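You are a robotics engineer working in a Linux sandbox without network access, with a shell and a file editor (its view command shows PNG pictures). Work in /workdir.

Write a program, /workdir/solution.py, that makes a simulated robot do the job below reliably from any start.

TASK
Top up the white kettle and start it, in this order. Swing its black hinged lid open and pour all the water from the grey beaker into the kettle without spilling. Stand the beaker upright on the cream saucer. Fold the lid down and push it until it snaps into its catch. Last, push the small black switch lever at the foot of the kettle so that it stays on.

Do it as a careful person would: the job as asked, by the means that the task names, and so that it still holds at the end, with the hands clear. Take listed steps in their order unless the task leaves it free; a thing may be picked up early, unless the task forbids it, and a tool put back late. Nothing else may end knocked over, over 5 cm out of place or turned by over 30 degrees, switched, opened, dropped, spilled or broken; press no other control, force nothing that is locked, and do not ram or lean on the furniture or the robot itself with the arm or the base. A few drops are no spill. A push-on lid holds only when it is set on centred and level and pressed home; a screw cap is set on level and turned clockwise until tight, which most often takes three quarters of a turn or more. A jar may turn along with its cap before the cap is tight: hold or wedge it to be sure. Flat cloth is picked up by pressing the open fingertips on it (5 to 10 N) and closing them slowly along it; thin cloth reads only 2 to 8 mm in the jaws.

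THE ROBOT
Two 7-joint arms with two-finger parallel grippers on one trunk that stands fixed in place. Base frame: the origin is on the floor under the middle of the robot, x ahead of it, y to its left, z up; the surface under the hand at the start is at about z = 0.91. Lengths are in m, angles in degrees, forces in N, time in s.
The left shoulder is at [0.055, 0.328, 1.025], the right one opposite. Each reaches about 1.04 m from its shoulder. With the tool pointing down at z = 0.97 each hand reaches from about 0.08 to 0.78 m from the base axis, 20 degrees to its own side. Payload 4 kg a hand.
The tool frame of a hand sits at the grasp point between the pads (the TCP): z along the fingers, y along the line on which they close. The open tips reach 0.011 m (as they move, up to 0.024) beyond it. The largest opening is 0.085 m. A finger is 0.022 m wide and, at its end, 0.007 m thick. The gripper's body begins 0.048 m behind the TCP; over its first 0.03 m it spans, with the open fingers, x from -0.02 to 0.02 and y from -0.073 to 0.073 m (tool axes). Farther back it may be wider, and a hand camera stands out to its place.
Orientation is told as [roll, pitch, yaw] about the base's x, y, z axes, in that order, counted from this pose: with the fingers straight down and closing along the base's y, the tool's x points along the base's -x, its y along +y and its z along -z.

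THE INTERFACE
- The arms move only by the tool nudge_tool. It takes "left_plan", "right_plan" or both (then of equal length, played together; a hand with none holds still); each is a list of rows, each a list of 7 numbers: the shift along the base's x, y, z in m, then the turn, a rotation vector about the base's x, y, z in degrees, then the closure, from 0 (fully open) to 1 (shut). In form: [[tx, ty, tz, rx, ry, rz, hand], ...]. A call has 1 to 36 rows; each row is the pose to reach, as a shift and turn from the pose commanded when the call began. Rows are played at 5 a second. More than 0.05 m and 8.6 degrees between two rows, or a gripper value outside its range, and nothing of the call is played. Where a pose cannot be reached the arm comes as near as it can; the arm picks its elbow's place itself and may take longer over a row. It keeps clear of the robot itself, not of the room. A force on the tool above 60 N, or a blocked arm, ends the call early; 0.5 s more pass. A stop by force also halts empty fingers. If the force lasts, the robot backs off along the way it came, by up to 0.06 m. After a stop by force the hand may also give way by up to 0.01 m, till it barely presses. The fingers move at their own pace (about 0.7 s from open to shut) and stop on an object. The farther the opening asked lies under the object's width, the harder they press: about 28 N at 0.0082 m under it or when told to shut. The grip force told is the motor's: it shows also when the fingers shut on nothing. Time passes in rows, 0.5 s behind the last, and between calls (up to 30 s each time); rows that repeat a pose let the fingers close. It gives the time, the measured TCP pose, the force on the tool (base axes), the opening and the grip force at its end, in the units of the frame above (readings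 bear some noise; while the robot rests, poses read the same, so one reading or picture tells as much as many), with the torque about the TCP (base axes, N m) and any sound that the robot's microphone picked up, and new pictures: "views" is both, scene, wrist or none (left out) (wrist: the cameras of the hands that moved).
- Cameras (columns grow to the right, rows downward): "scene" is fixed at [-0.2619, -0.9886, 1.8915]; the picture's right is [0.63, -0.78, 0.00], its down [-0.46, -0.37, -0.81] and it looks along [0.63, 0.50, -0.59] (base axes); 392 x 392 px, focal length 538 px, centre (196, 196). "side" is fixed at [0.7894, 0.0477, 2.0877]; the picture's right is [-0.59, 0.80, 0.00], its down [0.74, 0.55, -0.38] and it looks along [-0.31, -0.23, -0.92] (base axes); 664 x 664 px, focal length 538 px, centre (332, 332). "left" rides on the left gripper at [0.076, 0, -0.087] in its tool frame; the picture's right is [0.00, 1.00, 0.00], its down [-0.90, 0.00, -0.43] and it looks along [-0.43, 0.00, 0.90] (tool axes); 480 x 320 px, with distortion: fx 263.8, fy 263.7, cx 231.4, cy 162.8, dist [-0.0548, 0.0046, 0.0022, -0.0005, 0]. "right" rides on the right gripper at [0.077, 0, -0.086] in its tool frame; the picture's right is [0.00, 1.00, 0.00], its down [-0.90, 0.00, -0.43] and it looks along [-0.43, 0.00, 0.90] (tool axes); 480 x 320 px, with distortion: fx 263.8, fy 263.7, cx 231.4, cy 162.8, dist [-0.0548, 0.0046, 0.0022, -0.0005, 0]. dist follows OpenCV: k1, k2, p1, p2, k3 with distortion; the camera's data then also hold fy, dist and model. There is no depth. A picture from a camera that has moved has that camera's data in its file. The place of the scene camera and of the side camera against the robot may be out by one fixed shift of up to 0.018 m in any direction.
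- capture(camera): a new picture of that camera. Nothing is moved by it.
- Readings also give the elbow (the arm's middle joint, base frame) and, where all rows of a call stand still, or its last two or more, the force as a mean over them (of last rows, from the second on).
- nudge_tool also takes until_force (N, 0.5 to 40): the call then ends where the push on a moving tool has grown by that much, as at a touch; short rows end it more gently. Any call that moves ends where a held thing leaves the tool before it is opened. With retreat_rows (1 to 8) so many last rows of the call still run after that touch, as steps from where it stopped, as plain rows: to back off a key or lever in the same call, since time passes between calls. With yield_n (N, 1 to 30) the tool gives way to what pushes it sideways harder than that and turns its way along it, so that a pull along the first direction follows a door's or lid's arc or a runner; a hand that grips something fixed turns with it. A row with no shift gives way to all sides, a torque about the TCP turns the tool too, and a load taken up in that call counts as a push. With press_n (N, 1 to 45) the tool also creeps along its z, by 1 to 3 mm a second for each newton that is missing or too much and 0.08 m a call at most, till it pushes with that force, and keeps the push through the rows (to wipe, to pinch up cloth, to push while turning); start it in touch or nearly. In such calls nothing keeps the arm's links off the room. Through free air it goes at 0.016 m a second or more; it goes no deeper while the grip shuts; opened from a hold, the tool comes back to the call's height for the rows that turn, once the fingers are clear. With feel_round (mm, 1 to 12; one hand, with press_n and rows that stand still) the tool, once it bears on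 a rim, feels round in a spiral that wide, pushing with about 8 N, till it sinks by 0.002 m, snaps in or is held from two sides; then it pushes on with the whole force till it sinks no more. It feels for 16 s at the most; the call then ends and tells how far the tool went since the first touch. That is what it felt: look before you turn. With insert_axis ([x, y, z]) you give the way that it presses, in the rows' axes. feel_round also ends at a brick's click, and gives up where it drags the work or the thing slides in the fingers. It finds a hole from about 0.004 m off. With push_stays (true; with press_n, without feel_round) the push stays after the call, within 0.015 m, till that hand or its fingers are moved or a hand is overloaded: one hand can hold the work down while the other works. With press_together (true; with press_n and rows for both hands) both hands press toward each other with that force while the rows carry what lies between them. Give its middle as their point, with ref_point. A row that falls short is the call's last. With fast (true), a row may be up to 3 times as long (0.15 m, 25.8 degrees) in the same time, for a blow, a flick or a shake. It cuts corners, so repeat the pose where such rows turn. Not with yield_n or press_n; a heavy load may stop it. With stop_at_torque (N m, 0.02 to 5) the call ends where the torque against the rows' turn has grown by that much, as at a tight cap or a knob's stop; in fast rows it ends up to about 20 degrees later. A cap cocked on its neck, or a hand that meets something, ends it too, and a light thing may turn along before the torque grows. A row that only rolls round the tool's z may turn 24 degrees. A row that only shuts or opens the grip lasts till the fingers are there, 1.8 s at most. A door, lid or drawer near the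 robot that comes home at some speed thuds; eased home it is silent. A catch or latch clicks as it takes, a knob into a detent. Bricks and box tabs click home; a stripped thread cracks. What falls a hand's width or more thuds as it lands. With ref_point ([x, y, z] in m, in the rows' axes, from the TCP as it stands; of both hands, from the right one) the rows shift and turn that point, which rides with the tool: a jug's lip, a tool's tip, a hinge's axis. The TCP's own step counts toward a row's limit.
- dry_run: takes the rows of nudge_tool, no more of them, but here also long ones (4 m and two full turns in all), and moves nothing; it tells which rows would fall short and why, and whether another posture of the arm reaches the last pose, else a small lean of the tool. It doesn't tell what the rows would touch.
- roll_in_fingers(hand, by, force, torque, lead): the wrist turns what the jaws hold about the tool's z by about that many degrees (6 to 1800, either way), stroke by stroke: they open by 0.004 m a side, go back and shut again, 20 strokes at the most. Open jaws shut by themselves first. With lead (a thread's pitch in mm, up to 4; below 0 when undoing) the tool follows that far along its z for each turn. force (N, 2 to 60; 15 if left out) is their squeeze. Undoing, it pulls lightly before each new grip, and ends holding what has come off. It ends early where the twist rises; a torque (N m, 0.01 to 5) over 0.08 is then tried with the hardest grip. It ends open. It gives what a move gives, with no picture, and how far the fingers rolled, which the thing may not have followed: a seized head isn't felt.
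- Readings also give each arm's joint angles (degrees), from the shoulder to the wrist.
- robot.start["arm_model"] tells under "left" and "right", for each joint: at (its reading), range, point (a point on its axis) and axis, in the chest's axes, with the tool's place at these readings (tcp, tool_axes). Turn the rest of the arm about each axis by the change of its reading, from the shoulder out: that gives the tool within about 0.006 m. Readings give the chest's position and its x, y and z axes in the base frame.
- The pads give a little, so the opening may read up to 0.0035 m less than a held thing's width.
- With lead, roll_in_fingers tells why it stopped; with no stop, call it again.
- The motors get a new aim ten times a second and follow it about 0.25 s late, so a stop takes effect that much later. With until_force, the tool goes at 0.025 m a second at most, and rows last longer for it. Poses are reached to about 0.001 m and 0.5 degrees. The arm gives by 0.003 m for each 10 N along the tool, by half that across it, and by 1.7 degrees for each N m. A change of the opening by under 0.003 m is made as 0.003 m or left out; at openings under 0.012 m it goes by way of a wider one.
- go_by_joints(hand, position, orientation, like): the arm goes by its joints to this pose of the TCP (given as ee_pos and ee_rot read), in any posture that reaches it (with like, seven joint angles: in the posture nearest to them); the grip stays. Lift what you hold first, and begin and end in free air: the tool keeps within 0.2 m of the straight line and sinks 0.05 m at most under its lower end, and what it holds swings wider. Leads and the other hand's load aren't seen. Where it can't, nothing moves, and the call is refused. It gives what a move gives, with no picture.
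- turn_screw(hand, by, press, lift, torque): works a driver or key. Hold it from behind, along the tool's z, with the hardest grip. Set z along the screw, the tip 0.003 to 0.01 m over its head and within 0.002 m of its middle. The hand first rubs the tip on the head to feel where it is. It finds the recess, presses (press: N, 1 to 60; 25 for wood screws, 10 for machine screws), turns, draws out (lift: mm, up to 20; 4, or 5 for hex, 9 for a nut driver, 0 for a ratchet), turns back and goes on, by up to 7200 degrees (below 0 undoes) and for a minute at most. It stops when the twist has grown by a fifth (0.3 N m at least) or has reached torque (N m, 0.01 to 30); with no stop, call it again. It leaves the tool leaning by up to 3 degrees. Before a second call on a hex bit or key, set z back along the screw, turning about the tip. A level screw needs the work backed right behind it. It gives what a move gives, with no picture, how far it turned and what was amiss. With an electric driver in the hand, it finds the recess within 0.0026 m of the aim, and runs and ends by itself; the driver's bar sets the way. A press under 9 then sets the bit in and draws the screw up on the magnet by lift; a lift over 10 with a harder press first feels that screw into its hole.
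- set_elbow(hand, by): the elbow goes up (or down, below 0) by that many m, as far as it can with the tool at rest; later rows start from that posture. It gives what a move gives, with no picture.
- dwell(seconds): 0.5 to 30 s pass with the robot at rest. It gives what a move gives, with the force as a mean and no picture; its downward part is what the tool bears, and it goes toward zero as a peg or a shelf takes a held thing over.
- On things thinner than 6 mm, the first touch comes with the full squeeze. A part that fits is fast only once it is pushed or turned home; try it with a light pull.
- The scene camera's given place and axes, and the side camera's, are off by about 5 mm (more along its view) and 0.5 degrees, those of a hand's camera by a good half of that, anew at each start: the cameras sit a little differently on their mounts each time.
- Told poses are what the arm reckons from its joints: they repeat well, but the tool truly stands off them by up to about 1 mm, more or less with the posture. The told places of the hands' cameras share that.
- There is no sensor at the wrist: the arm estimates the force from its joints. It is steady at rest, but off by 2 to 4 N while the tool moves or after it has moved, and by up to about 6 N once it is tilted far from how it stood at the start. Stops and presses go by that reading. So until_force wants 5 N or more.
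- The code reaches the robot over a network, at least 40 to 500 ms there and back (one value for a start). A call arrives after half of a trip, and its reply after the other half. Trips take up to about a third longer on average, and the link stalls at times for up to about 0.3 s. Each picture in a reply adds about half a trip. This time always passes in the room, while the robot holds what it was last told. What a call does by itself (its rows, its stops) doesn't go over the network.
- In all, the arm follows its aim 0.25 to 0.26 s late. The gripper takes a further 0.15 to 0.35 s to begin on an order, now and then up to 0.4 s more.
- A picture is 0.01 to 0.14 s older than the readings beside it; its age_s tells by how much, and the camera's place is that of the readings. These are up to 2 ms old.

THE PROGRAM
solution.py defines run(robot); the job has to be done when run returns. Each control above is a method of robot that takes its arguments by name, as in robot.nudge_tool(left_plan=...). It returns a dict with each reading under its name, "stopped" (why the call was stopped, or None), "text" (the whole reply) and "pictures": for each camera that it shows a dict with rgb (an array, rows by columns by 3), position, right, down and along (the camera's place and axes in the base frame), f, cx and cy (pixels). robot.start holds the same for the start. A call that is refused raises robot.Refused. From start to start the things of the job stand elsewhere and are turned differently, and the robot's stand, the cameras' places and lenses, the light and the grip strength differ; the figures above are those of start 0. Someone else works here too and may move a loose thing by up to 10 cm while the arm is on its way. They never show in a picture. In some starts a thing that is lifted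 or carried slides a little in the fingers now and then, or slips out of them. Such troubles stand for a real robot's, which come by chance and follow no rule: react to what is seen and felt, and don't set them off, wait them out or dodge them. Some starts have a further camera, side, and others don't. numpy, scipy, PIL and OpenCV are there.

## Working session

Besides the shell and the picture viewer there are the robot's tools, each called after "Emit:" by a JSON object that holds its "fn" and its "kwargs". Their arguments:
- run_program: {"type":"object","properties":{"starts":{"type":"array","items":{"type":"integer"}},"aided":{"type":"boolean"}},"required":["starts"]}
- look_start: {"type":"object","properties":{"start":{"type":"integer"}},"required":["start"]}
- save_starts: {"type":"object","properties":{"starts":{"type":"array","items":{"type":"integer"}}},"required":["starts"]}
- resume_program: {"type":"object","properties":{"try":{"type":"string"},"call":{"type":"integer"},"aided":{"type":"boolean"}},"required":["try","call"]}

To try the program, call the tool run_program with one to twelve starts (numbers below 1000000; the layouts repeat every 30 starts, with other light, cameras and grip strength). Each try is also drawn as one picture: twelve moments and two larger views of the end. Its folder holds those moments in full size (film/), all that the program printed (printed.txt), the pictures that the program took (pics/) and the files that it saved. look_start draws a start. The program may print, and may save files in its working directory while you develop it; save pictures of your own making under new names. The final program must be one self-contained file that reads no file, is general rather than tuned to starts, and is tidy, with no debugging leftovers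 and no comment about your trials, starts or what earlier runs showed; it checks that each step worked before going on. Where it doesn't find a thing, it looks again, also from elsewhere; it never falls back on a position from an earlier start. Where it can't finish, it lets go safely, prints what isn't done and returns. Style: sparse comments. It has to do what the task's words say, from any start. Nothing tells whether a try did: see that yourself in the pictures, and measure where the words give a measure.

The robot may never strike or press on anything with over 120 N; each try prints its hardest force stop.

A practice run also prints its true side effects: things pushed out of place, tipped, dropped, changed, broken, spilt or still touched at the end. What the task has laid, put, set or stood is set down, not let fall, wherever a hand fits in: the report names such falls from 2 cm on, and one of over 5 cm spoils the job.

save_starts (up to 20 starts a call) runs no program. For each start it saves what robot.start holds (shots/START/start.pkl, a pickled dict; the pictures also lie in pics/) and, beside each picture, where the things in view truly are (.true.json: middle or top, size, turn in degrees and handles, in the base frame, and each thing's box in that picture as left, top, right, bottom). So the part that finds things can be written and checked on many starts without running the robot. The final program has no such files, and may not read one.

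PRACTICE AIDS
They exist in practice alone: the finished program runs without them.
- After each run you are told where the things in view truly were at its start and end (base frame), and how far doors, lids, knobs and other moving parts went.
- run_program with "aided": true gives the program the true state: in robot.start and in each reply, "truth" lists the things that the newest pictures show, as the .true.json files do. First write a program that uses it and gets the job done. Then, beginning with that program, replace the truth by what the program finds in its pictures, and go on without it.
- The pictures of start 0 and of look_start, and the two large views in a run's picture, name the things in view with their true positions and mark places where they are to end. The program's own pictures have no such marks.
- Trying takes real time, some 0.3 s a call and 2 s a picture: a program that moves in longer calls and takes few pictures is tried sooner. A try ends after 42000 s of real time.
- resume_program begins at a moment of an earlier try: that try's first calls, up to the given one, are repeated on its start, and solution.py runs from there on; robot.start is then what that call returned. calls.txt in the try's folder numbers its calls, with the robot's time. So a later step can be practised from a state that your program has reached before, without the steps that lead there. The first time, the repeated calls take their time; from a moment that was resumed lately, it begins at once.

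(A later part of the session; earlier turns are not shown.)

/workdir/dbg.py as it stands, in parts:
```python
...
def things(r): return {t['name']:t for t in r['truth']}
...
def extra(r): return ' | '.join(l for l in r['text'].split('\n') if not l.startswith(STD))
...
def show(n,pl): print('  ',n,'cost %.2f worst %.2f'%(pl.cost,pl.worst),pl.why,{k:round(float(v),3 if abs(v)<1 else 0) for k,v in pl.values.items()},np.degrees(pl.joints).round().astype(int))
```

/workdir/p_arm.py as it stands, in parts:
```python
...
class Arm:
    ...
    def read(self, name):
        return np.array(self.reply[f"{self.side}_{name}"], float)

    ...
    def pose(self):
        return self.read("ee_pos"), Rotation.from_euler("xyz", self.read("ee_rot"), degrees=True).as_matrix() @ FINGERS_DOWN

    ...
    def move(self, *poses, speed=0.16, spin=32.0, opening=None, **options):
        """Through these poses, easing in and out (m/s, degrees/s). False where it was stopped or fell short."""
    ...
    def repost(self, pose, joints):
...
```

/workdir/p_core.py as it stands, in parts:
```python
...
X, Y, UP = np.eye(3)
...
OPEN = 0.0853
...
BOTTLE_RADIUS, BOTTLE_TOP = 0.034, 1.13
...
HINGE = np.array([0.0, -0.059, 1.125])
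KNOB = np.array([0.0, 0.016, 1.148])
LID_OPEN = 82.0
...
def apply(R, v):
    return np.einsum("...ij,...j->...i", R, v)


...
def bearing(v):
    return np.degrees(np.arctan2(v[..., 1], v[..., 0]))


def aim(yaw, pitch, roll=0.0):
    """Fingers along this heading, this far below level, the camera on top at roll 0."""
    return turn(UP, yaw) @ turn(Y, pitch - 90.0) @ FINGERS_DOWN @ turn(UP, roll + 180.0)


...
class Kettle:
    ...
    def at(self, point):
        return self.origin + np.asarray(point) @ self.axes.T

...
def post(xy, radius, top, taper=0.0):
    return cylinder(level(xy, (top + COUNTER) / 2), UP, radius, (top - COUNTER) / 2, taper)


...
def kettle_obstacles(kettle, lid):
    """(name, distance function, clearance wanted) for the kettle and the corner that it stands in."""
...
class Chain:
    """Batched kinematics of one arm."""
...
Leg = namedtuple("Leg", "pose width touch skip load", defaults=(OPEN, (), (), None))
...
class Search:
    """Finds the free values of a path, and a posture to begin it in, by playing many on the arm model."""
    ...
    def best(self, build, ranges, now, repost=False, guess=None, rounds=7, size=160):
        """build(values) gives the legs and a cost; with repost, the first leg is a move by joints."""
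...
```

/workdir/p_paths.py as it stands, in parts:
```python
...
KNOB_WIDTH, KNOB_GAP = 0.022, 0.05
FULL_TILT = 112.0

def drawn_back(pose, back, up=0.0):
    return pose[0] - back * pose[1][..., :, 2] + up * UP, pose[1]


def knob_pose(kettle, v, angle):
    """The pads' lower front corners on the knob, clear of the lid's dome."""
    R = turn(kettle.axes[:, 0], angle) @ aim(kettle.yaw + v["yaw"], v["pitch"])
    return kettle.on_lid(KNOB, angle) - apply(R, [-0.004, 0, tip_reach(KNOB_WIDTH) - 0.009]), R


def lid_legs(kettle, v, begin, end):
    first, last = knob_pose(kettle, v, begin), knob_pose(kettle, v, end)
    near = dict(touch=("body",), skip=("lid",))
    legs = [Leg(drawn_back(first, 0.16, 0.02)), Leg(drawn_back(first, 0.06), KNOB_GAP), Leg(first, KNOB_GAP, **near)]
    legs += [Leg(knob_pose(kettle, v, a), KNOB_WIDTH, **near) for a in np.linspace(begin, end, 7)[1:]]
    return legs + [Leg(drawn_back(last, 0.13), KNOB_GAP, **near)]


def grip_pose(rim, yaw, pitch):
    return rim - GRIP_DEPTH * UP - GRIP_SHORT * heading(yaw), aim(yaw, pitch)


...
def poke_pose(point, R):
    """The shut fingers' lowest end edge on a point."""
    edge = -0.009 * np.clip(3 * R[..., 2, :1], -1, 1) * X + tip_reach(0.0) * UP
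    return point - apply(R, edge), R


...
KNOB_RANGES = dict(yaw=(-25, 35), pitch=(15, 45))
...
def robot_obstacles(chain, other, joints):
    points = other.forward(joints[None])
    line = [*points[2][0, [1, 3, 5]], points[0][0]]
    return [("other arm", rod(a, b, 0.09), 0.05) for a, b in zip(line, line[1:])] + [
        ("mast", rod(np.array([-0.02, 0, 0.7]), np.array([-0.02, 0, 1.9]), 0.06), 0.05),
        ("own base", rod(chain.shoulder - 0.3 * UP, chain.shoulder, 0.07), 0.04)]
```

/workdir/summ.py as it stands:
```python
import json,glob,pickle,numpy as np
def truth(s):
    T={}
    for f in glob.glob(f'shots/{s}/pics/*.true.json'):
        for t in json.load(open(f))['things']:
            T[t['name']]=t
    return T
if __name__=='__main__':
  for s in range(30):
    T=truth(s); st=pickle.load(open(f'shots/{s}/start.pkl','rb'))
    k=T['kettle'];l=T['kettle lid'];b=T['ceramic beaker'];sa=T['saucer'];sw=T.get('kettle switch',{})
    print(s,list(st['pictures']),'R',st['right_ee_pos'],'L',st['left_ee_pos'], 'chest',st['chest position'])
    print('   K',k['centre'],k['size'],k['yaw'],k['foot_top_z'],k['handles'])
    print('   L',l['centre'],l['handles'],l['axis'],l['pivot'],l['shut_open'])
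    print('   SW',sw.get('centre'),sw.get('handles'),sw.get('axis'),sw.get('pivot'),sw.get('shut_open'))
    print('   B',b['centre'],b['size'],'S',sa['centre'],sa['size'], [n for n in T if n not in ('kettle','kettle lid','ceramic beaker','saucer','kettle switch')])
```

```bash
cd /workdir && cat dbg.py e6.py e9.py vdev.py t_shape.py
```

```text
import pickle
np.set_printoptions(suppress=True,linewidth=200,precision=3)
def things(r): return {t['name']:t for t in r['truth']}
STD=('clock','left_','right_','chest','right joints','left joints')
def extra(r): return ' | '.join(l for l in r['text'].split('\n') if not l.startswith(STD))
def say(a,tag):
    print(tag,'t',a.reply['clock'],'p',a.pose[0],'F',a.read('contact_force'),'w',a.width,a.read('finger_force'),'q',a.read('joint angles').round().astype(int),'stop',a.reply['stopped'],extra(a.reply))
def show(n,pl): print('  ',n,'cost %.2f worst %.2f'%(pl.cost,pl.worst),pl.why,{k:round(float(v),3 if abs(v)<1 else 0) for k,v in pl.values.items()},np.degrees(pl.joints).round().astype(int))
def run(robot):
    T=things(robot.start);LOG=[]
    l=T['kettle lid'];k=Kettle(*l['centre'][:2],bearing(np.array(l['axis'])))
    side='left' if k.origin[1]>0 else 'right';o='left' if side=='right' else 'right'
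    a=Arm(robot,side);ch=a.chain;oc=Chain(robot.start,o)
    last={}
    def look(tag,cams=(side,)):
        for c in cams:
            r=robot.capture(camera=c);T.update({n:t for n,t in things(r).items() if n!='ceramic beaker' or t['centre'][2]<1.4})
            LOG.append((tag,c,r['pictures'][c],a.pose,a.width,dict(T),a.joints))
        B=T['ceramic beaker'];s=''
        for n in ('kettle','saucer','ceramic beaker'):
            p=np.array(T[n]['centre'])
            if n in last and length(p-last[n])>0.0025: s+=f' {n} moved {(p-last[n])*1000}'
            last[n]=p
        print(tag,'t',a.reply['clock'],'lid',T['kettle lid']['now'],'kyaw',T['kettle']['yaw'],'sw',T['kettle switch']['now'],'w',a.width,'inhand',(np.array(B['centre'])-a.pose[0])@a.pose[1]*1000 if abs(a.width-.072)<.003 else '','tilt',B['tilt'],s,a.reply['stopped'] or '',extra(a.reply))
    def beaker(): return level(T['ceramic beaker']['centre'],COUNTER+BEAKER_HEIGHT)
    def saucer(): return np.array(T['saucer']['centre'])
    def kettle(): 
        l=T['kettle lid'];q=Kettle(0,0,T['kettle']['yaw']+90);return Kettle(*(l['pivot']-q.at(HINGE))[:2],q.yaw)
    def obst(lid,b=None): return robot_obstacles(ch,oc,oc.rest)+[('bottle',post(k.at([0.06,-0.22,0]),BOTTLE_RADIUS,BOTTLE_TOP),0.02),('saucer',post(saucer(),SAUCER_RADIUS,SAUCER_RIM),0.015),('beaker',post(beaker(),BEAKER_RADIUS,1.014),0.03)]+kettle_obstacles(k,lid)
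    def jump(pose,q):
        ok=a.repost(pose,q);d=np.degrees(np.abs(a.joints-q).max())
        if not ok or d>8: print('REPOST',ok,d,np.degrees(a.joints-q).round())
    try:
        LOG.append(('start',side,robot.start['pictures'][side],a.pose,a.width,dict(T),a.joints))
        last.update({n:np.array(T[n]['centre']) for n in ('kettle','saucer','ceramic beaker')})
        pl=Search(ch,obst(0)).best(lambda v:(lid_legs(k,v,0,82),((v['yaw']-5)/100)**2+((v['pitch']-30)/50)**2),KNOB_RANGES,a.joints,True);show('lid',pl)
        legs=lid_legs(k,pl.values,0,82)
        jump(legs[0].pose,pl.joints);look('far',(side,'scene'))
        k=kettle();legs=lid_legs(k,pl.values,0,82)
        a.move(legs[1].pose,opening=KNOB_GAP);look('preknob')
        k=kettle();legs=lid_legs(k,pl.values,0,82)
        a.move(legs[2].pose,speed=0.06);a.grip(0);look('gripknob')
        a.move(*[knob_pose(k,pl.values,an) for an in (4,8)],speed=0.02,spin=10);look('lid8')
        a.move(*[knob_pose(k,pl.values,an) for an in np.linspace(8,82,9)[1:]],speed=0.05,spin=25);look('lid82')
        a.grip(KNOB_GAP)
        a.move(legs[-1].pose,speed=0.08);look('back',(side,'scene'))
        k=kettle()
        def build(v):
            legs,hold=fetch_legs(b,v)
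            return legs+pour_legs(k,v,hold,legs[-1].pose)+place_legs(sa,v,hold),3*v['height']
        a.grip(OPEN)
        for attempt in range(3):
            b,sa=beaker(),saucer()
            r=bearing(b-ch.shoulder);r2=bearing(sa-ch.shoulder)
            p2=Search(ch,obst(82)).best(build,dict(yaw=(r-110,r+110),pitch=(12,35),set_yaw=(r2-90,r2+90),**POUR_RANGES),a.joints,True,rounds=10);show('pour',p2)
            v=p2.values;legs,hold=fetch_legs(b,v)
            jump(legs[0].pose,p2.joints);look('above')
            if length(b-beaker())>0.015: continue
            a.move(legs[1].pose);look('before')
            if length(b-beaker())>0.015: a.move(legs[0].pose);continue
            break
        b=beaker();legs,hold=fetch_legs(b,v)
        a.move(legs[2].pose,speed=0.05);look('at')
        a.grip(0);look('grip')
        legs=pour_legs(k,v,hold,a.pose)
        a.move(drawn_back(a.pose,0,0.015),speed=0.05);look('raise')
        a.move(legs[0].pose,speed=0.08);look('lift')
        a.move(legs[1].pose,speed=0.1,spin=25);look('front')
        a.move(legs[2].pose,speed=0.1);look('ready')
        a.move(legs[1].pose,speed=0.1);look('untilt',(side,'scene'))
        hold=hold_of(a.pose,np.array(T['ceramic beaker']['centre'])+BEAKER_HEIGHT/2*UP)
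        legs=place_legs(saucer(),v,hold)
        a.move(legs[0].pose,speed=0.1,spin=25);look('over')
        legs=place_legs(saucer(),v,hold)
        a.move(legs[0].pose,drawn_back(legs[1].pose,0,0.012),speed=0.08)
        a.move(drawn_back(legs[1].pose,0,-0.01),speed=0.01,until_force=6);look('touch')
        a.grip(OPEN)
        a.move(legs[2].pose,legs[3].pose,speed=0.08);look('away')
        k=kettle()
        pl=Search(ch,obst(82)).best(lambda v:(lid_legs(k,v,82,0),((v['yaw']-5)/100)**2+((v['pitch']-30)/50)**2),KNOB_RANGES,a.joints,True);show('lid',pl)
        legs=lid_legs(k,pl.values,82,0)
        jump(legs[0].pose,pl.joints);look('far2')
        a.move(legs[1].pose,opening=KNOB_GAP);look('preknob2')
        a.move(legs[2].pose,speed=0.06);a.grip(0)
        a.move(*[knob_pose(k,pl.values,an) for an in np.linspace(82,3,9)[1:]],speed=0.05,spin=25);look('lid3')
        a.grip(KNOB_GAP);a.move(drawn_back(a.pose,0.06,0.01));look('rel');a.grip(0)
        k=kettle()
        P=poke_pose(k.at(KNOB+0.004*UP),a.pose[1])
        a.move(drawn_back(P,0,0.015))
        for f in (10,20):
            a.move(drawn_back(P,0,-0.015),speed=0.01,until_force=f);look('press')
            if T['kettle lid']['now']<1:break
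        a.move(drawn_back(P,0,0.02),drawn_back(P,0.14,0.03));a.grip(OPEN);look('closed')
        k=kettle()
        p3=Search(ch,obst(0)).best(lambda v:(lever_legs(k,v),((v['pitch']-55)/50)**2+((v['yaw']-30)/100)**2+(v['roll']/50)**2),LEVER_RANGES,a.joints,True);show('lever',p3)
        legs=lever_legs(k,p3.values)
        jump(legs[0].pose,p3.joints);look('far3')
        a.move(legs[1].pose,opening=0);look('prelever');k=kettle();legs=lever_legs(k,p3.values);a.move(legs[2].pose)
        P=drawn_back(legs[2].pose,0,-0.025)
        a.move(drawn_back(P,0,-0.011),speed=0.01,until_force=15);look('lever')
        a.move(legs[2].pose,legs[1].pose);look('on');a.move(legs[0].pose);look('end')
    finally:
        pickle.dump(LOG,open('log.pkl','wb'))
def run(robot):
    T=things(robot.start);LOG=[]
    l=T['kettle lid'];k=Kettle(*l['centre'][:2],bearing(np.array(l['axis'])))
    side='left' if k.origin[1]>0 else 'right';o='left' if side=='right' else 'right'
    a=Arm(robot,side);ch=a.chain;oc=Chain(robot.start,o)
    out=open('out.txt','w')
    def look(tag,cam=side):
        r=robot.capture(camera=cam);T.update(things(r))
        LOG.append((tag,cam,r['pictures'][cam],a.pose,a.width,dict(T),a.joints))
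        K=T['kettle'];kn=np.array(T['kettle lid']['handles'][0])
        print(tag,'lid',T['kettle lid']['now'],'tilt',K['tilt'],'kettle',((np.array(K['centre'])-K0)@k.axes*1000).round(),'knob-in-tool',((kn-a.pose[0])@a.pose[1]*1000).round(1),'F',((a.read('contact_force')-F0)@k.axes).round(1),'M',(a.read('ft_torque')@k.axes).round(2),'w',a.width,a.read('finger_force'),extra(a.reply)[:60],file=out)
    K0=np.array(T['kettle']['centre']);F0=0
    PSI=60 if side=='right' else 38
    R=aim(k.yaw+PSI,-2);G=k.at(KNOB+0.003*UP)-R@[0,0,0.011],R
    legs=[Leg(drawn_back(G,0.1,0.07)),Leg(drawn_back(G,0,0.025),KNOB_GAP,skip=('lid','body','handle'))]
    pl=Search(ch,robot_obstacles(ch,oc,oc.rest)+kettle_obstacles(k,0)).best(lambda v:(legs,0),{},a.joints,True);show('pry',pl)
    a.repost(legs[0].pose,pl.joints);look('far')
    a.move(legs[1].pose,opening=0.04);a.grip(0.04);F0=a.read('contact_force');look('over')
    a.move(drawn_back(G,0,-0.01),speed=0.01,until_force=8);look(f'down {((a.pose[0]-G[0])@k.axes*1000).round(1)}');look('side','side');look('scene','scene')
    a.grip(0);look('grip')
    G=a.pose;N=G[0]+G[1]@[-0.02,0,-0.05]
    for th,dz in ((0,-2),(2,-2),(4,-2),(6,-2),(8,-2),(10,-2),(12,-2)):
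        S=turn(-G[1][:,1]*np.sign(np.cross(G[1][:,2],UP)@-G[1][:,1]),th)
        a.move((N+S@(G[0]-N)+dz/1000*UP,S@G[1]),speed=0.02,spin=15);look(f'{th},{dz} {((a.pose[0]-G[0])@k.axes*1000).round()} {np.degrees(length(turn_between(G[1],a.pose[1]))):.1f}')
        if T['kettle lid']['now']>2 or a.width<0.01 or T['kettle']['tilt']>4:break
    look('side','side')
    pickle.dump(LOG,open('log.pkl','wb'));out.close()
import os
exec(''.join(open('/workdir/'+f).read() for f in ('p_core.py','p_paths.py','p_view.py','p_find.py','p_fit.py') if os.path.exists('/workdir/'+f)))
from dev import load,truth,tile,pickle,glob
np.set_printoptions(suppress=True,linewidth=200,precision=4)
def tool(st,side): return np.array(st[side+'_ee_pos']),Rotation.from_euler('xyz',st[side+'_ee_rot'],degrees=True).as_matrix()@FINGERS_DOWN
def tk(T): l=T['kettle lid'];return Kettle(*l['centre'][:2],bearing(np.array(l['axis'])))
def sview(st,cam):
    v=View(st['pictures'][cam])
    for side in('left','right'):
        ch=Chain(st,side);m,r=ch.balls(ch.rest[None],hand_balls(OPEN));v.hide_balls(m[0],r)
    return v
from vdev import *
import sys
def wview(st,side,pic,pose,width,mount):
    v=View(pic);v.position,v.axes=v.corrected(mount)
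    b=hand_balls(width);v.hide_balls(pose[0]+b[:,:3]@pose[1].T,b[:,3]);return v
def overlay(v,tr,z=2):
    px,n,off,w=tr
    im=cv2.resize((255*(v.picture['rgb'][:,:,::-1]/255.)**.6*(0.6+0.4*v.free[...,None])).astype(np.uint8),None,fx=z,fy=z,interpolation=cv2.INTER_CUBIC)
    for h,o,ww in zip(px,off,w):
        cv2.circle(im,tuple(((h+.5)*z*4).astype(int)),3,(0,0,255) if ww<.25 else (0,255,0) if abs(o)<1.2 else (0,200,255),-1,shift=2)
    return im
if __name__=='__main__':
    st=load(0);L=pickle.load(open('runs/006_start0/log.pkl','rb'))
    f=fit_mount(View(st['pictures']['right']),tool(st,'right'));print(f)
    ims=[]
    for tag,cam,pic,pose,width,T in L:
        if cam=='right' and width>0.085: g=fit_mount(View(pic),pose);print(tag,g.values*([1000]*3+[1]*3),round(g.share,2))
        if tag in('far','preknob','back','away','far3','prelever') and cam=='right':
            v=wview(st,'right',pic,pose,width,f.values);k=tk(T);lid=T['kettle lid']['now']
            if lid>1: k.origin=k.origin+level(np.array(T['kettle lid']['pivot'])-k.at(HINGE),0)
            b=lambda c:kettle_parts(Kettle(*c),lid)
            c=np.r_[k.origin[:2],k.yaw,0]
            tr=trace_kettle(v,b,c,4)
            ims.append(overlay(v,(tr[0](c),*tr[1:])))
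    cv2.imwrite('v/a.png',tile(ims,2))
```

```bash
cd /workdir && cat t_find.py sheet.py; ls runs; ls runs/012_start1 runs/009_start9; cat shots/0/*scene.true.json | head -c 5000
```

```text
from vdev import *
import sys,time
cams=sys.argv[1].split(',')
for s in range(30):
    st=load(s);T=truth(s);k=tk(T);V=[sview(st,c) for c in cams]
    t0=time.time()
    out=[]
    def rep(name,score,spots,true):
        p,sc=best_spot(score,spots);far=spots[length(spots-p)>0.08];o=score(far).max()
        out.append('%s %3.0f %.2f/%.2f'%(name,length(level(p,0)-level(true,0))*1000,sc,o));return p
    p=rep('K',lambda sp:kettle_score(V,sp),grid([0.6,0],0.9,0.012),k.origin)
    y,ys=kettle_yaw(V,p);out.append('yaw %4.0f %.2f'%(y-k.yaw,ys));t1=time.time()
    ke=Kettle(*p[:2],k.yaw);sp=grid(ke.at([-0.15,-0.1,0]),0.45,0.008)
    rep('B',lambda sp:beaker_score(V,ke,sp),sp,T['ceramic beaker']['centre'])
    rep('S',lambda sp:saucer_score(V,ke,sp),sp,T['saucer']['centre'])
    rep('bo',lambda sp:bottle_score(V,ke,sp),sp,k.at([.06,-.22,0]))
    print(s,' | '.join(out),'%.1f'%(t1-t0))
import sys
from dev import *
L=pickle.load(open(sys.argv[1]+'/log.pkl','rb'));tags=sys.argv[2].split(',');ims=[]
for t in tags:
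    cam=None
    if ':' in t: t,cam=t.split(':')
    for e in L:
        if e[0]==t and (e[1]==cam if cam else e[1] in('left','right')):
            im=e[2]['rgb'][:,:,::-1]
            if cam: 
                uv=proj(e[2],e[3][0]).round().astype(int);im=cv2.resize(cv2.getRectSubPix(im.copy(),(180,120),(float(uv[0]),float(uv[1]))),(480,320),interpolation=cv2.INTER_CUBIC)
            im=(255*(im/255.)**0.75).astype(np.uint8).copy();cv2.putText(im,t,(5,20),0,0.7,(0,255,255),2);ims.append(im);break
cv2.imwrite('v/a.png',tile(ims,4))
003_start0
004_start0
005_start2
006_start0
007_start0
008_start0
009_start1
009_start14
009_start15
009_start17
009_start24
009_start29
009_start3
009_start9
010_start1
010_start17
010_start3
011_start1
011_start24
011_start3
012_start1
012_start17
runs/009_start9:
calls.txt
film
film.png
log.pkl
pics
printed.txt
solution.py

runs/012_start1:
calls.txt
film
film.png
log.pkl
out.txt
pics
printed.txt
solution.pycat: 'shots/0/*scene.true.json': No such file or directory
```

```bash
cd /workdir && cat dev.py; cat runs/012_start1/out.txt; cat runs/012_start17/out.txt; python -c "
from dev import *
import json
T=truth(0)
for k,v in T.items(): print(k,v)
"
```

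```text
import pickle,numpy as np,cv2,json,glob
from summ import truth
def load(s): return pickle.load(open(f'/workdir/shots/{s}/start.pkl','rb'))
def kframe(T):
    l=T['kettle lid']; a=np.array(l['axis'],float); a/=np.linalg.norm(a)
    u=np.cross([0,0,1],a)
    o=np.array(l['centre']); o[2]=0
    return o,np.stack([a,u,[0,0,1]],1)   # x: to the wall, y: to the spout
def proj(p,X):
    d=np.asarray(X,float)-p['position']; z=d@p['along']
    x=(d@p['right'])/z;y=(d@p['down'])/z
    if 'dist' in p:
        k1,k2,p1,p2,k3=p['dist'];r=x*x+y*y;g=1+k1*r+k2*r*r+k3*r**3
        x,y=x*g+2*p1*x*y+p2*(r+2*x*x),y*g+p1*(r+2*y*y)+2*p2*x*y
    return np.stack([p['cx']+p['f']*x,p['cy']+p.get('fy',p['f'])*y],-1)
def loadpic(path):
    p=json.load(open(path[:-4]+'.json'))
    p={k:(np.array(v) if isinstance(v,list) else v) for k,v in p.items()}
    p['rgb']=cv2.imread(path)[:,:,::-1].copy(); return p
def tile(ims,cols):
    ims=list(ims)
    while len(ims)%cols: ims.append(ims[0]*0)
    return np.vstack([np.hstack(ims[i:i+cols]) for i in range(0,len(ims),cols)])
def ray(p,uv):
    uv=np.array(uv,float)
    if 'dist' in p:
        K=np.array([[p['f'],0,p['cx']],[0,p['fy'],p['cy']],[0,0,1]])
        x,y=cv2.undistortPoints(uv.reshape(1,1,2),K,np.array(p['dist']))[0,0]
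    else: x,y=(uv[0]-p['cx'])/p['f'],(uv[1]-p['cy'])/p['f']
    d=p['along']+x*p['right']+y*p['down']; return np.array(p['position']),d/np.linalg.norm(d)
def tri(rays):
    A=np.zeros((3,3));b=np.zeros(3)
    for o,d in rays:
        M=np.eye(3)-np.outer(d,d);A+=M;b+=M@o
    X=np.linalg.solve(A,b)
    return X,[float(np.linalg.norm(np.cross(X-o,d)).round(4)) for o,d in rays]
def rect(p,o,ex,ey,xr,yr,sc=4000,step=0.01,gam=0.55):
    xs=np.arange(xr[0],xr[1],1/sc); ys=np.arange(yr[1],yr[0],-1/sc)
    X=np.asarray(o)+xs[None,:,None]*np.asarray(ex)+ys[:,None,None]*np.asarray(ey)
    uv=proj(p,X).astype(np.float32)
    im=cv2.remap(p['rgb'][:,:,::-1],uv[...,0],uv[...,1],cv2.INTER_CUBIC)
    im=(255*(im/255.)**gam).astype(np.uint8); ov=im.copy()
    for k in range(int(np.ceil(xr[0]/step)),int(xr[1]/step)+1):
        c=int(round((k*step-xr[0])*sc)); cv2.line(ov,(c,0),(c,im.shape[0]),(0,255,255),1)
        if k%2==0: cv2.putText(im,f'{k*step*1000:.0f}',(c-10,12),0,0.4,(0,0,255),1)
    for k in range(int(np.ceil(yr[0]/step)),int(yr[1]/step)+1):
        r=int(round((yr[1]-k*step)*sc)); cv2.line(ov,(0,r),(im.shape[1],r),(0,255,255),1)
        if k%2==0: cv2.putText(im,f'{k*step*1000:.0f}',(2,r+4),0,0.4,(0,0,255),1)
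    return cv2.addWeighted(im,0.75,ov,0.25,0)
far lid -0.0 tilt 0 kettle [0. 0. 0.] knob-in-tool [-73.2  -0.6 108.4] F [-1.8 -5.7 -1.6] M [ 0.09  0.09 -0.13] w 0.0853 0.1 
over lid -0.0 tilt 0 kettle [0. 0. 0.] knob-in-tool [-27.6  -0.9   9.8] F [0. 0. 0.] M [-0.11  0.32 -0.45] w 0.0403 0.1 
down [-0.8 -0.  -2.1] lid -0.0 tilt 0 kettle [0. 0. 0.] knob-in-tool [-0.9 -0.1 11.3] F [ 1.3 -0.9  0.2] M [-0.23  0.15 -0.19] w 0.0403 0.0 stopped in row 19 (right hand): the force on the tool change
side lid -0.0 tilt 0 kettle [0. 0. 0.] knob-in-tool [-0.9 -0.1 11.3] F [ 1.3 -0.9  0.2] M [-0.23  0.15 -0.19] w 0.0403 0.0 stopped in row 19 (right hand): the force on the tool change
scene lid -0.0 tilt 0 kettle [0. 0. 0.] knob-in-tool [-0.9 -0.1 11.3] F [ 1.3 -0.9  0.2] M [-0.23  0.15 -0.19] w 0.0403 0.0 stopped in row 19 (right hand): the force on the tool change
grip lid 0.0 tilt 0 kettle [0. 0. 0.] knob-in-tool [-0.9 -0.4 11.4] F [ 1.4 -1.6  0.9] M [-0.23  0.26 -0.43] w 0.0235 22.8 
0,-2 [ 0.  0. -0.] 0.1 lid -0.0 tilt 0 kettle [0. 0. 0.] knob-in-tool [-0.8 -0.4 11.4] F [ 2.2 -0.9  3.4] M [-0.3   0.33 -0.45] w 0.0235 22.8 
2,-2 [-0. -0.  0.] 0.7 lid 0.1 tilt 0 kettle [-1.  1.  0.] knob-in-tool [-1.  -0.5 10.6] F [ 2.8 -1.1  5.1] M [-1.39  0.59 -0.11] w 0.0235 23.1 
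4,-2 [-1. -2.  2.] 3.1 lid 0.2 tilt 1 kettle [0. 0. 0.] knob-in-tool [-2.7 -0.3 11.6] F [ 2.5 -2.9  7.5] M [-1.9   0.83 -0.05] w 0.0235 22.8 
6,-2 [-1. -2.  7.] 7.4 lid 5.3 tilt 0 kettle [-1.  1.  0.] knob-in-tool [-2.9 -0.  11.7] F [ 1.8 -5.4 10. ] M [-0.86  0.82 -0.37] w 0.0235 22.5 
side lid 5.3 tilt 0 kettle [-1.  1.  0.] knob-in-tool [-2.9 -0.  11.7] F [ 1.8 -5.4 10. ] M [-0.86  0.82 -0.37] w 0.0235 22.5 
far lid -0.0 tilt 0 kettle [0. 0. 0.] knob-in-tool [-72.7  -0.7 108.5] F [ 6.6 -1.4  0.4] M [ 0.37 -0.05  0.62] w 0.0851 0.1 
over lid -0.0 tilt 0 kettle [0. 0. 0.] knob-in-tool [-28.4   0.7   9.7] F [0. 0. 0.] M [0.11 0.11 0.55] w 0.0399 0.0 
down [-0.3 -0.2 -3.4] lid -0.0 tilt 0 kettle [0. 0. 0.] knob-in-tool [ 0.4  0.1 11.4] F [2.3 2.  6.4] M [0.1  0.   0.43] w 0.0399 0.2 
side lid -0.0 tilt 0 kettle [0. 0. 0.] knob-in-tool [ 0.4  0.1 11.4] F [2.3 2.  6.4] M [0.1  0.   0.43] w 0.0399 0.2 
scene lid -0.0 tilt 0 kettle [0. 0. 0.] knob-in-tool [ 0.4  0.1 11.4] F [2.3 2.  6.4] M [0.1  0.   0.43] w 0.0399 0.2 
grip lid -0.0 tilt 0 kettle [0. 0. 0.] knob-in-tool [ 0.5  0.1 13. ] F [-1.4 -0.2  6.1] M [0.03 0.07 0.88] w 0.0236 33.2 
0,-2 [0. 0. 0.] 0.1 lid -0.0 tilt 0 kettle [0. 0. 0.] knob-in-tool [ 0.5  0.1 12.9] F [-3.2  0.1  7.8] M [0.01 0.11 0.93] w 0.0236 32.7 
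2,-2 [-0.  0.  0.] 0.5 lid 0.0 tilt 0 kettle [0. 0. 0.] knob-in-tool [ 0.5  0.5 13. ] F [1.6 1.3 8.9] M [-0.5   0.84  0.38] w 0.0236 32.5 
4,-2 [-2. -4.  2.] 2.5 lid 0.1 tilt 1 kettle [-1. -2.  1.] knob-in-tool [ 0.2  0.4 13.1] F [-1.2  0.8  7.8] M [-0.61  1.12  0.25] w 0.0236 33.0 
6,-2 [-2. -2.  7.] 6.3 lid 4.3 tilt 0 kettle [0. 0. 0.] knob-in-tool [-2.   0.3 13.6] F [-1.3  0.3 13.4] M [-0.48  1.72  0.37] w 0.0236 32.9 
side lid 4.3 tilt 0 kettle [0. 0. 0.] knob-in-tool [-2.   0.3 13.6] F [-1.3  0.3 13.4] M [-0.48  1.72  0.37] w 0.0236 32.9 
kettle lid {'name': 'kettle lid', 'centre': [0.796, -0.492, 1.125], 'handles': [[0.807, -0.48, 1.148]], 'moves': 'turns', 'axis': [0.71, -0.71, 0.0], 'pivot': [0.754, -0.533, 1.125], 'now': -0.0, 'shut_open': [0.0, 82.0]}
ceramic beaker {'name': 'ceramic beaker', 'centre': [0.395, -0.364, 0.958], 'size': [0.074, 0.072, 0.095], 'yaw': -43.0, 'tilt': 0, 'foot_top_z': [0.91, 1.005]}
kettle {'name': 'kettle', 'centre': [0.775, -0.512, 1.024], 'size': [0.219, 0.156, 0.196], 'yaw': -135.0, 'tilt': 0, 'foot_top_z': [0.926, 1.122], 'handles': [[0.709, -0.578, 1.039]]}
saucer {'name': 'saucer', 'centre': [0.581, -0.307, 0.92], 'size': [0.15, 0.148, 0.02], 'yaw': -72.0, 'tilt': 0, 'foot_top_z': [0.91, 0.93]}
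kettle switch {'name': 'kettle switch', 'centre': [0.69, -0.46, 0.948], 'handles': [[0.685, -0.459, 0.952]], 'moves': 'turns', 'axis': [-0.26, -0.97, 0.0], 'pivot': [0.728, -0.47, 0.948], 'now': 0.0, 'shut_open': [0.0, 14.0]}
handkerchief {'name': 'handkerchief', 'centre': [0.349, 0.467, 0.88], 'corners': [[0.345, 0.596, 0.881], [0.218, 0.459, 0.881], [0.355, 0.331, 0.88], [0.483, 0.468, 0.88]], 'top_z': 0.883, 'own_corners': [[0.355, 0.331, 0.88], [0.483, 0.468, 0.88], [0.345, 0.596, 0.881], [0.218, 0.459, 0.881]], 'lies_open': 1.0, 'box': [227, -12, 439, 177]}
linen napkin {'name': 'linen napkin', 'centre': [0.548, 0.265, 0.88], 'corners': [[0.548, 0.463, 0.88], [0.35, 0.265, 0.88], [0.548, 0.067, 0.88], [0.746, 0.265, 0.88]], 'top_z': 0.88, 'own_corners': [[0.548, 0.067, 0.88], [0.746, 0.265, 0.88], [0.548, 0.463, 0.88], [0.35, 0.265, 0.88]], 'lies_open': 1.0, 'box': [62, 84, 313, 300]}
ironing board {'name': 'ironing board', 'centre': [0.562, 0.251, 0.439], 'size': [1.251, 0.38, 0.881], 'yaw': 135.0, 'tilt': 0, 'foot_top_z': [-0.002, 0.879], 'handles': [[0.693, 0.383, 0.864]], 'box': [-21, -3, 483, 332]}
top drawer {'name': 'top drawer', 'centre': [0.589, -0.423, 0.78], 'handles': [[0.415, -0.249, 0.796]], 'moves': 'slides', 'axis': [-0.71, 0.71, 0.0], 'now': 0.0, 'shut_open': [0.0, 0.475], 'box': [-26, 156, 13, 213]}
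```

View /workdir/runs/012_start1/film.png

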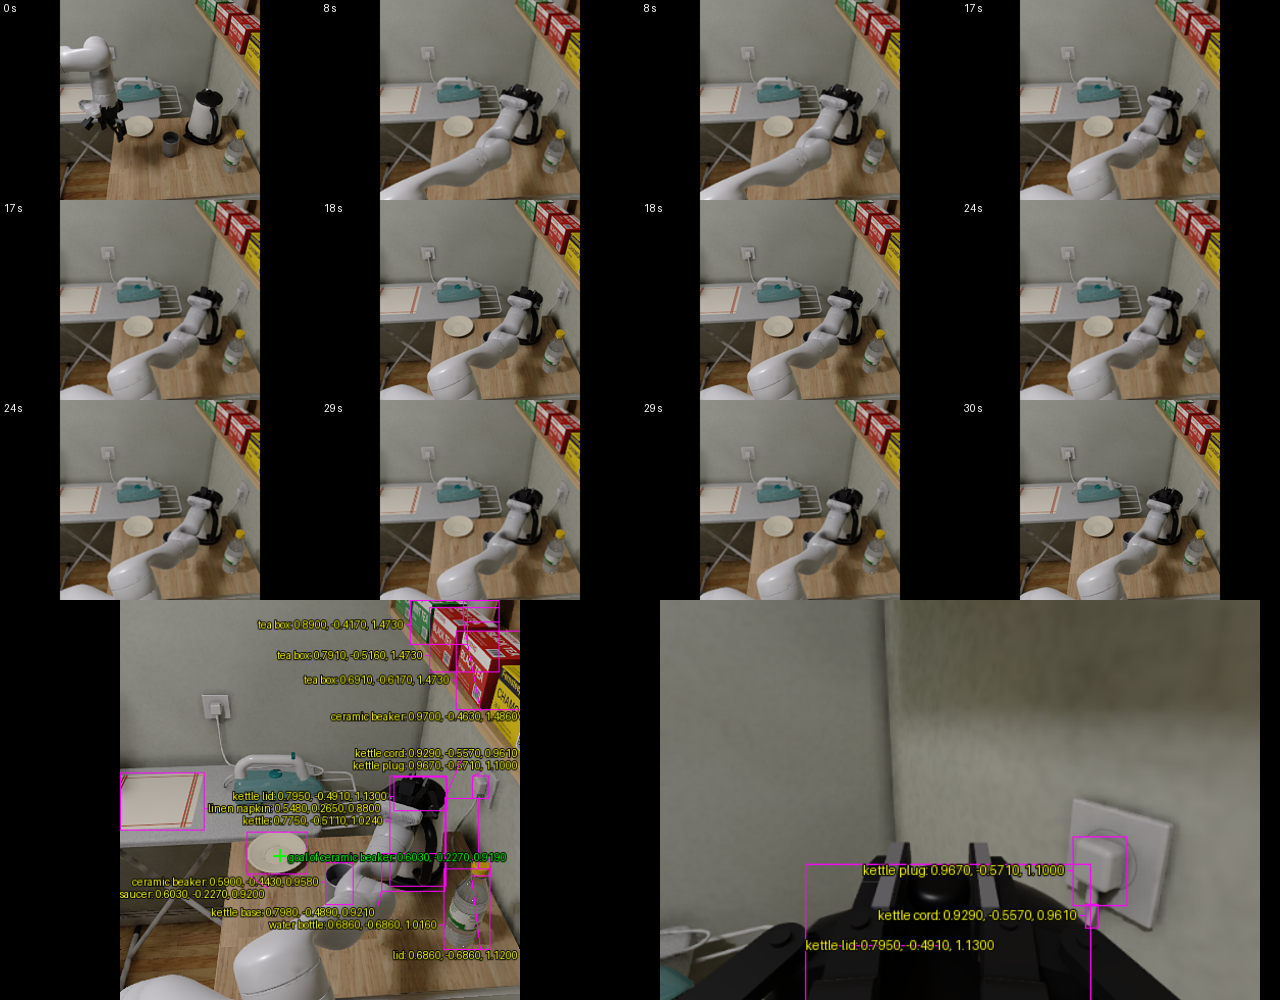

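```bash
cd /workdir && python sheet.py runs/009_start14 start,far,preknob,gripknob,lid82,back,above,before,at,grip,lift,front,ready,over,touch,away,far2,preknob2,rel,closed,far3,prelever,on,end
```

```text
(no output)
```

View /workdir/v/a.png

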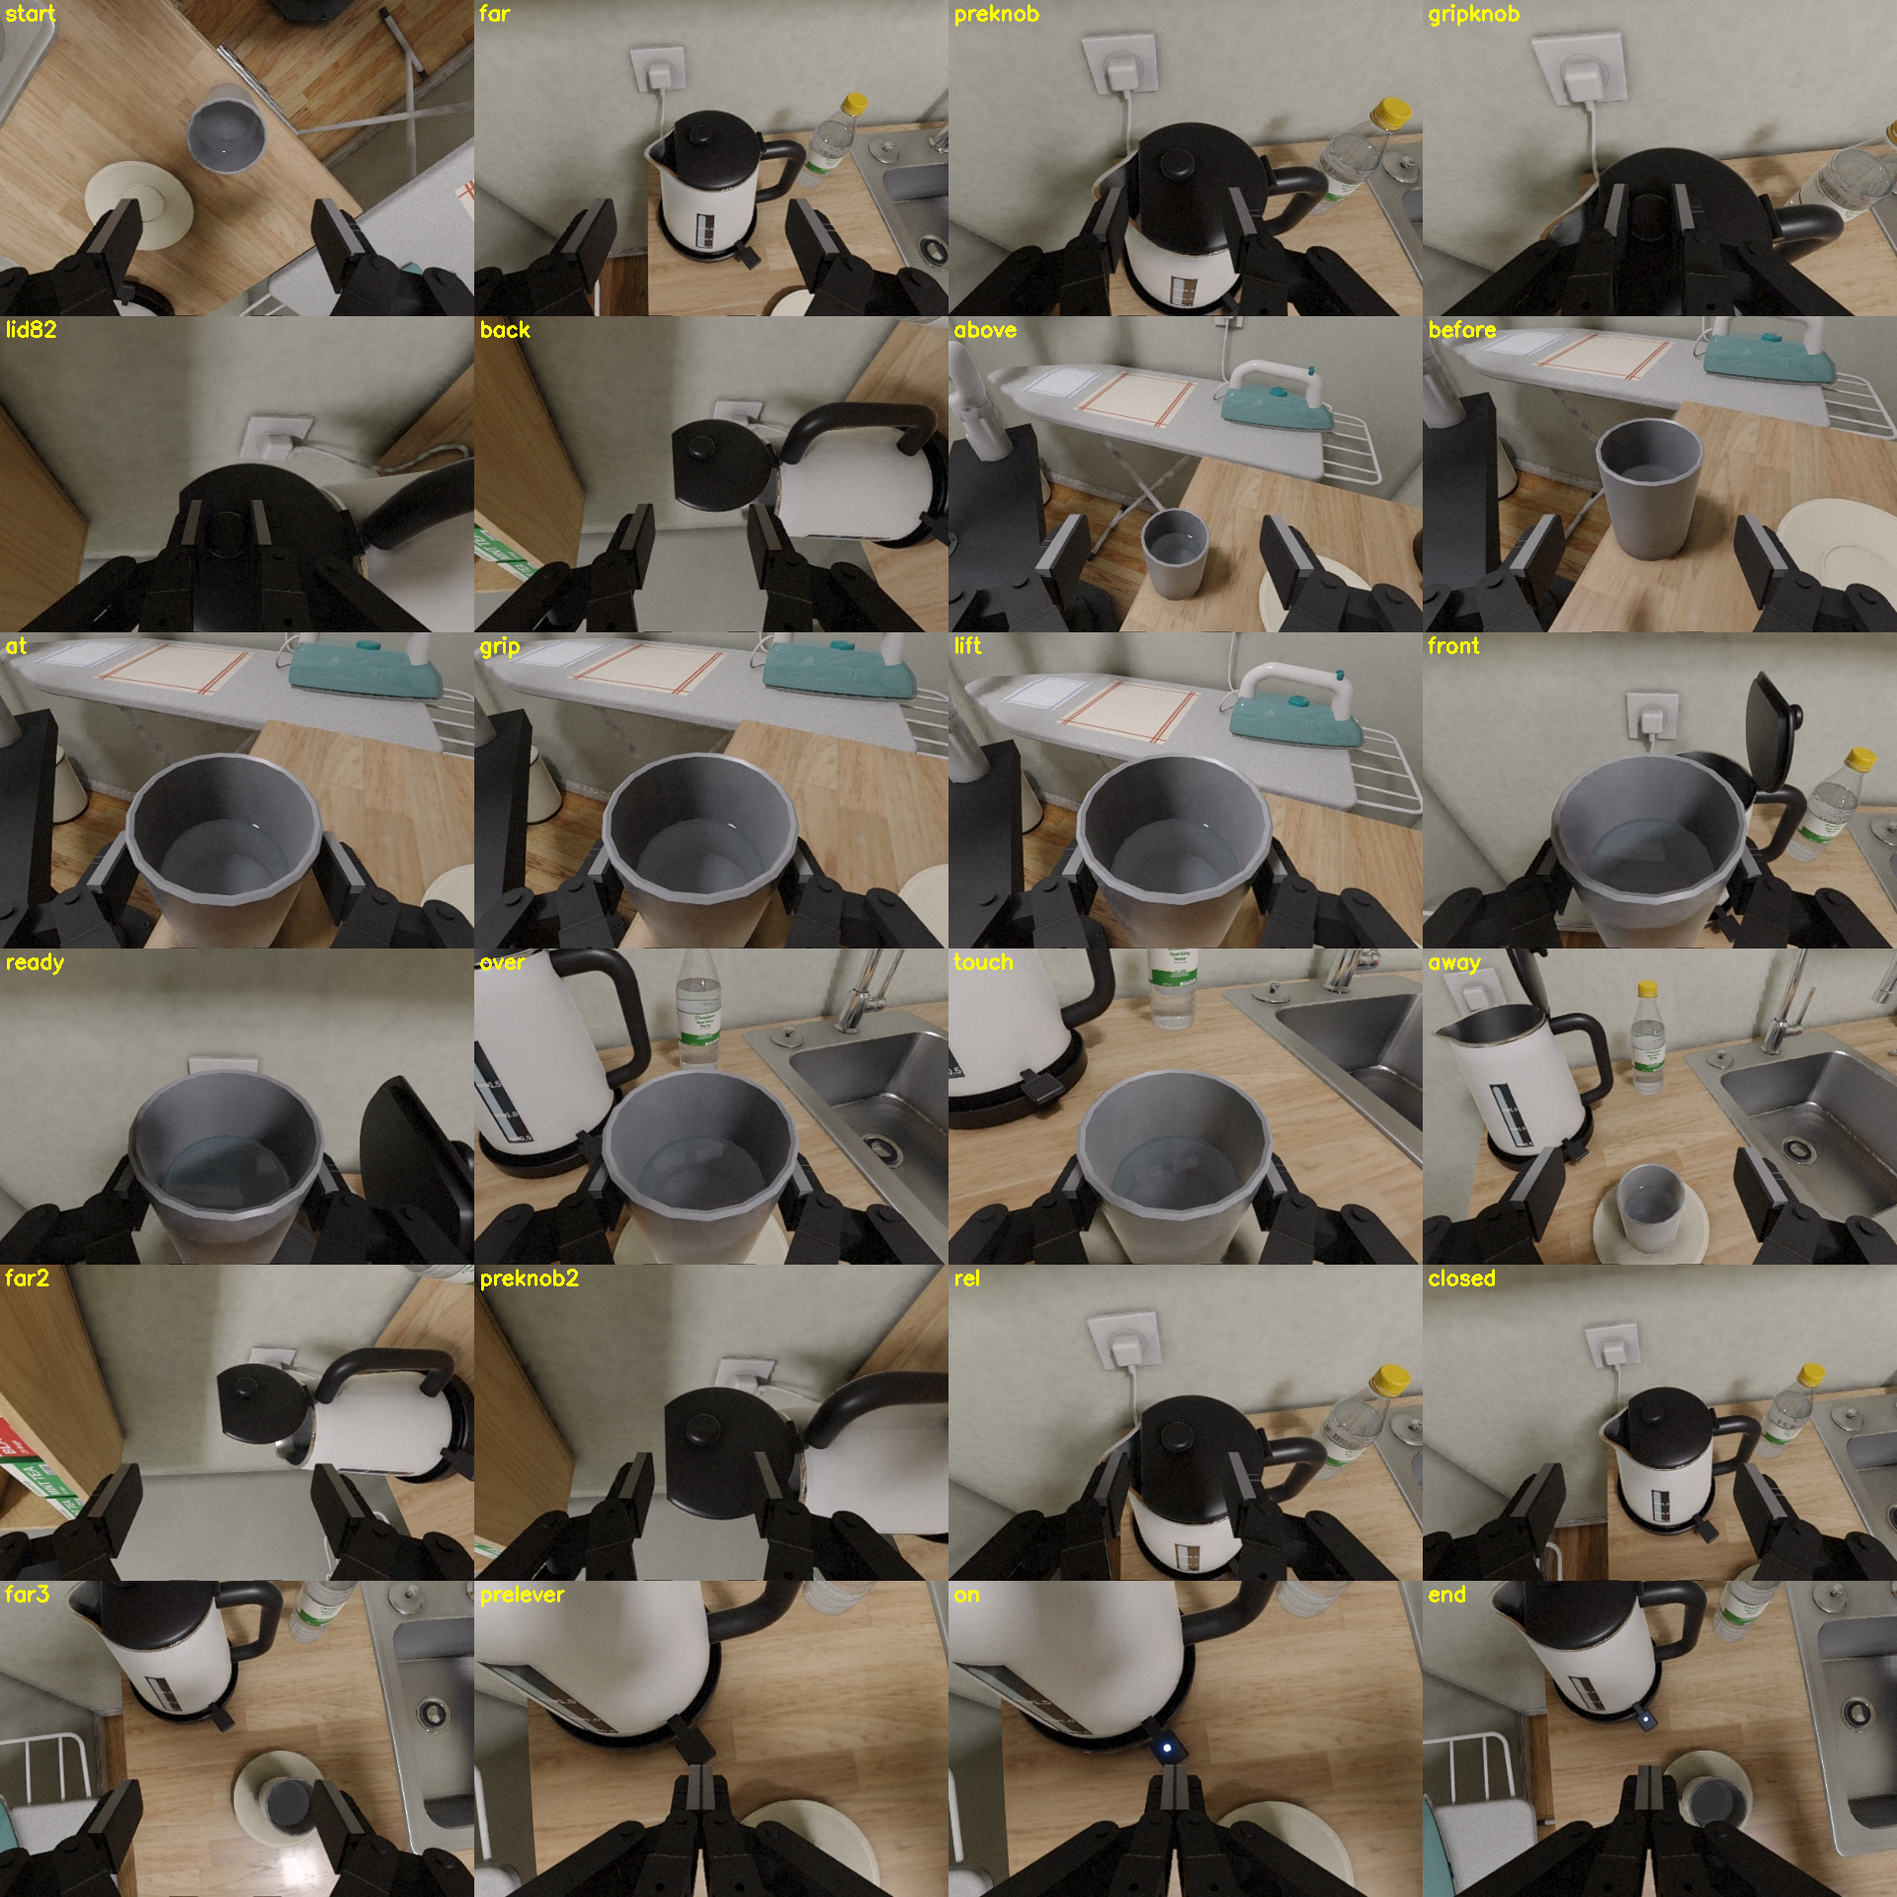

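```bash
cd /workdir && python - <<'E'
s=open('p_paths.py').read()
s=s.replace('''def grip_pose(rim''','''def pry_pose(kettle, v, angle=0.0, up=0.0):
    """Level fingers round the knob and the palm on the lid near its hinge, tipped up about the palm."""
    flat, tipped = aim(kettle.yaw + v["pry"], -2.0), aim(kettle.yaw + v["pry"], -2.0 - angle)
    palm = kettle.at(KNOB) + apply(flat, PALM - [0, 0, 0.011]) + up * UP
    return palm - apply(tipped, PALM), tipped


def pry_legs(kettle, v):
    grip, near = pry_pose(kettle, v), dict(skip=("lid", "body", "handle"))
    return [Leg(drawn_back(grip, 0.05, 0.06), KNOB_GAP), Leg(drawn_back(grip, 0, 0.028), KNOB_GAP, **near),
            Leg(pry_pose(kettle, v, PRY_ANGLE), KNOB_GAP, **near), Leg(drawn_back(grip, 0.05, 0.06), KNOB_GAP, **near)]


def opening_legs(kettle, v):
    swing = lid_legs(kettle, v, 0.0, LID_OPEN)
    return [swing[0], *pry_legs(kettle, v), *swing]


def grip_pose(rim''')
s=s.replace('''FULL_TILT = 112.0''','''PALM, PRY_ANGLE = np.array([-0.02, 0, -0.05]), 9.0
FULL_TILT = 112.0''')
open('p_paths.py','w').write(s)
E
cat > e10.py <<'E'
def run(robot):
    T=things(robot.start);LOG=[]
    l=T['kettle lid'];k=Kettle(*l['centre'][:2],bearing(np.array(l['axis'])))
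    side='left' if k.origin[1]>0 else 'right';o='left' if side=='right' else 'right'
    a=Arm(robot,side);ch=a.chain;oc=Chain(robot.start,o)
    out=open('out.txt','w')
    def look(tag,cam=side):
        r=robot.capture(camera=cam);T.update({t['name']:t for t in r['truth'] if t['centre'][2]<1.4})
        LOG.append((tag,cam,r['pictures'][cam],a.pose,a.width,dict(T),a.joints,r['truth']))
        K=T['kettle'];kn=np.array(T['kettle lid']['handles'][0])
        print(tag,'t',a.reply['clock'],'lid',T['kettle lid']['now'],'tilt',K['tilt'],'yaw',K['yaw'],'kettle',((np.array(K['centre'])-K0)@k.axes*1000).round(),'knob',((kn-a.pose[0])@a.pose[1]*1000).round(1),'F',((a.read('contact_force')-F0)@k.axes).round(1),'M',(a.read('ft_torque')@k.axes).round(2),'w',a.width,a.read('finger_force'),extra(a.reply)[:100],file=out)
    def kettle():
        l=T['kettle lid'];q=Kettle(0,0,T['kettle']['yaw']+90);return Kettle(*(l['pivot']-q.at(HINGE))[:2],q.yaw)
    K0=np.array(T['kettle']['centre']);F0=0
    LOG.append(('start',side,robot.start['pictures'][side],a.pose,a.width,dict(T),a.joints,robot.start['truth']))
    def obst(lid): return robot_obstacles(ch,oc,oc.rest)+[('bottle',post(k.at([0.06,-0.22,0]),BOTTLE_RADIUS,BOTTLE_TOP),0.02)]+kettle_obstacles(k,lid)
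    try:
        pl=Search(ch,obst(0)).best(lambda v:(opening_legs(k,v),((v['yaw']-5)/100)**2+((v['pitch']-30)/50)**2+((v['pry']-65)/40)**2),dict(pry=(35,70),**KNOB_RANGES),a.joints,True);show('lid',pl)
        v=pl.values;legs=opening_legs(k,v)
        a.repost(legs[0].pose,pl.joints);look('far');k=kettle();legs=opening_legs(k,v)
        a.move(legs[1].pose,opening=KNOB_GAP);look('prepry')
        a.move(legs[2].pose,opening=0.04);a.move(pry_pose(k,v,0,0.008),speed=0.05);F0=a.read('contact_force')
        a.move(pry_pose(k,v,0,-0.007),speed=0.01,until_force=8);z=(a.pose[0]-pry_pose(k,v)[0])[2];look(f'down {z*1000:.1f}')
        a.grip(0)
        a.move(*[pry_pose(k,v,an,min(z,0.001)-0.002) for an in (1,5,PRY_ANGLE)],speed=0.02,spin=6);look('pried')
        a.move(pry_pose(k,v,3,0.003),speed=0.02,spin=10);look('eased')
        a.grip(KNOB_GAP);a.move(legs[2].pose,legs[1].pose,legs[0].pose,opening=KNOB_GAP);a.grip(OPEN);look('ajar')
        k=kettle();legs=lid_legs(k,v,3,82)
        a.move(legs[1].pose,opening=KNOB_GAP);look('preknob')
        if T['kettle lid']['now']<1: return
        a.move(legs[2].pose,speed=0.06);a.grip(0);F0=a.read('contact_force');look('gripknob')
        a.move(knob_pose(k,v,8),speed=0.01,spin=10,until_force=7);look('lid8')
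        a.move(*[knob_pose(k,v,an) for an in np.linspace(8,80,9)[1:]],speed=0.05,spin=25);look('lid82')
        a.grip(KNOB_GAP)
        a.move(legs[-1].pose,speed=0.08);look('back')
        a.move(drawn_back(knob_pose(k,v,0),0.2,0.03),opening=OPEN);look('open')
        k=kettle();legs=lid_legs(k,v,82,4)
        a.move(legs[0].pose);look('far2');k=kettle();legs=lid_legs(k,v,82,4)
        a.move(legs[1].pose,opening=KNOB_GAP);look('preknob2')
        a.move(legs[2].pose,speed=0.06);a.grip(0);F0=a.read('contact_force');look('gripknob2')
        a.move(*[knob_pose(k,v,an) for an in np.linspace(82,4,9)[1:]],speed=0.05,spin=25);look('lid3')
        a.grip(KNOB_GAP);a.move(drawn_back(a.pose,0.06,0.01));look('rel');a.grip(0)
        k=kettle()
        P=poke_pose(k.at(KNOB+0.004*UP),knob_pose(k,v,0)[1])
        a.move(drawn_back(P,0,0.015));F0=a.read('contact_force')
        for f in (15,25,35):
            a.move(drawn_back(P,0,-0.02),speed=0.01,until_force=f);look(f'press{f} {(a.pose[0]-P[0])[2]*1000:.1f}')
            if T['kettle lid']['now']<1:break
            a.move(drawn_back(P,0,0.01),speed=0.03)
        a.move(drawn_back(P,0,0.02),drawn_back(knob_pose(k,v,0),0.16,0.02));a.grip(OPEN);look('closed')
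        print([ (e[0],e[5]['kettle lid']['now']) for e in LOG if e[0].startswith(('pried','ajar','open','press','closed'))])
    finally:
        pickle.dump(LOG,open('log.pkl','wb'));out.close()
E
cat p_core.py p_paths.py p_arm.py dbg.py e10.py > solution.py && python -c "import solution"
```

```text
(no output)
```

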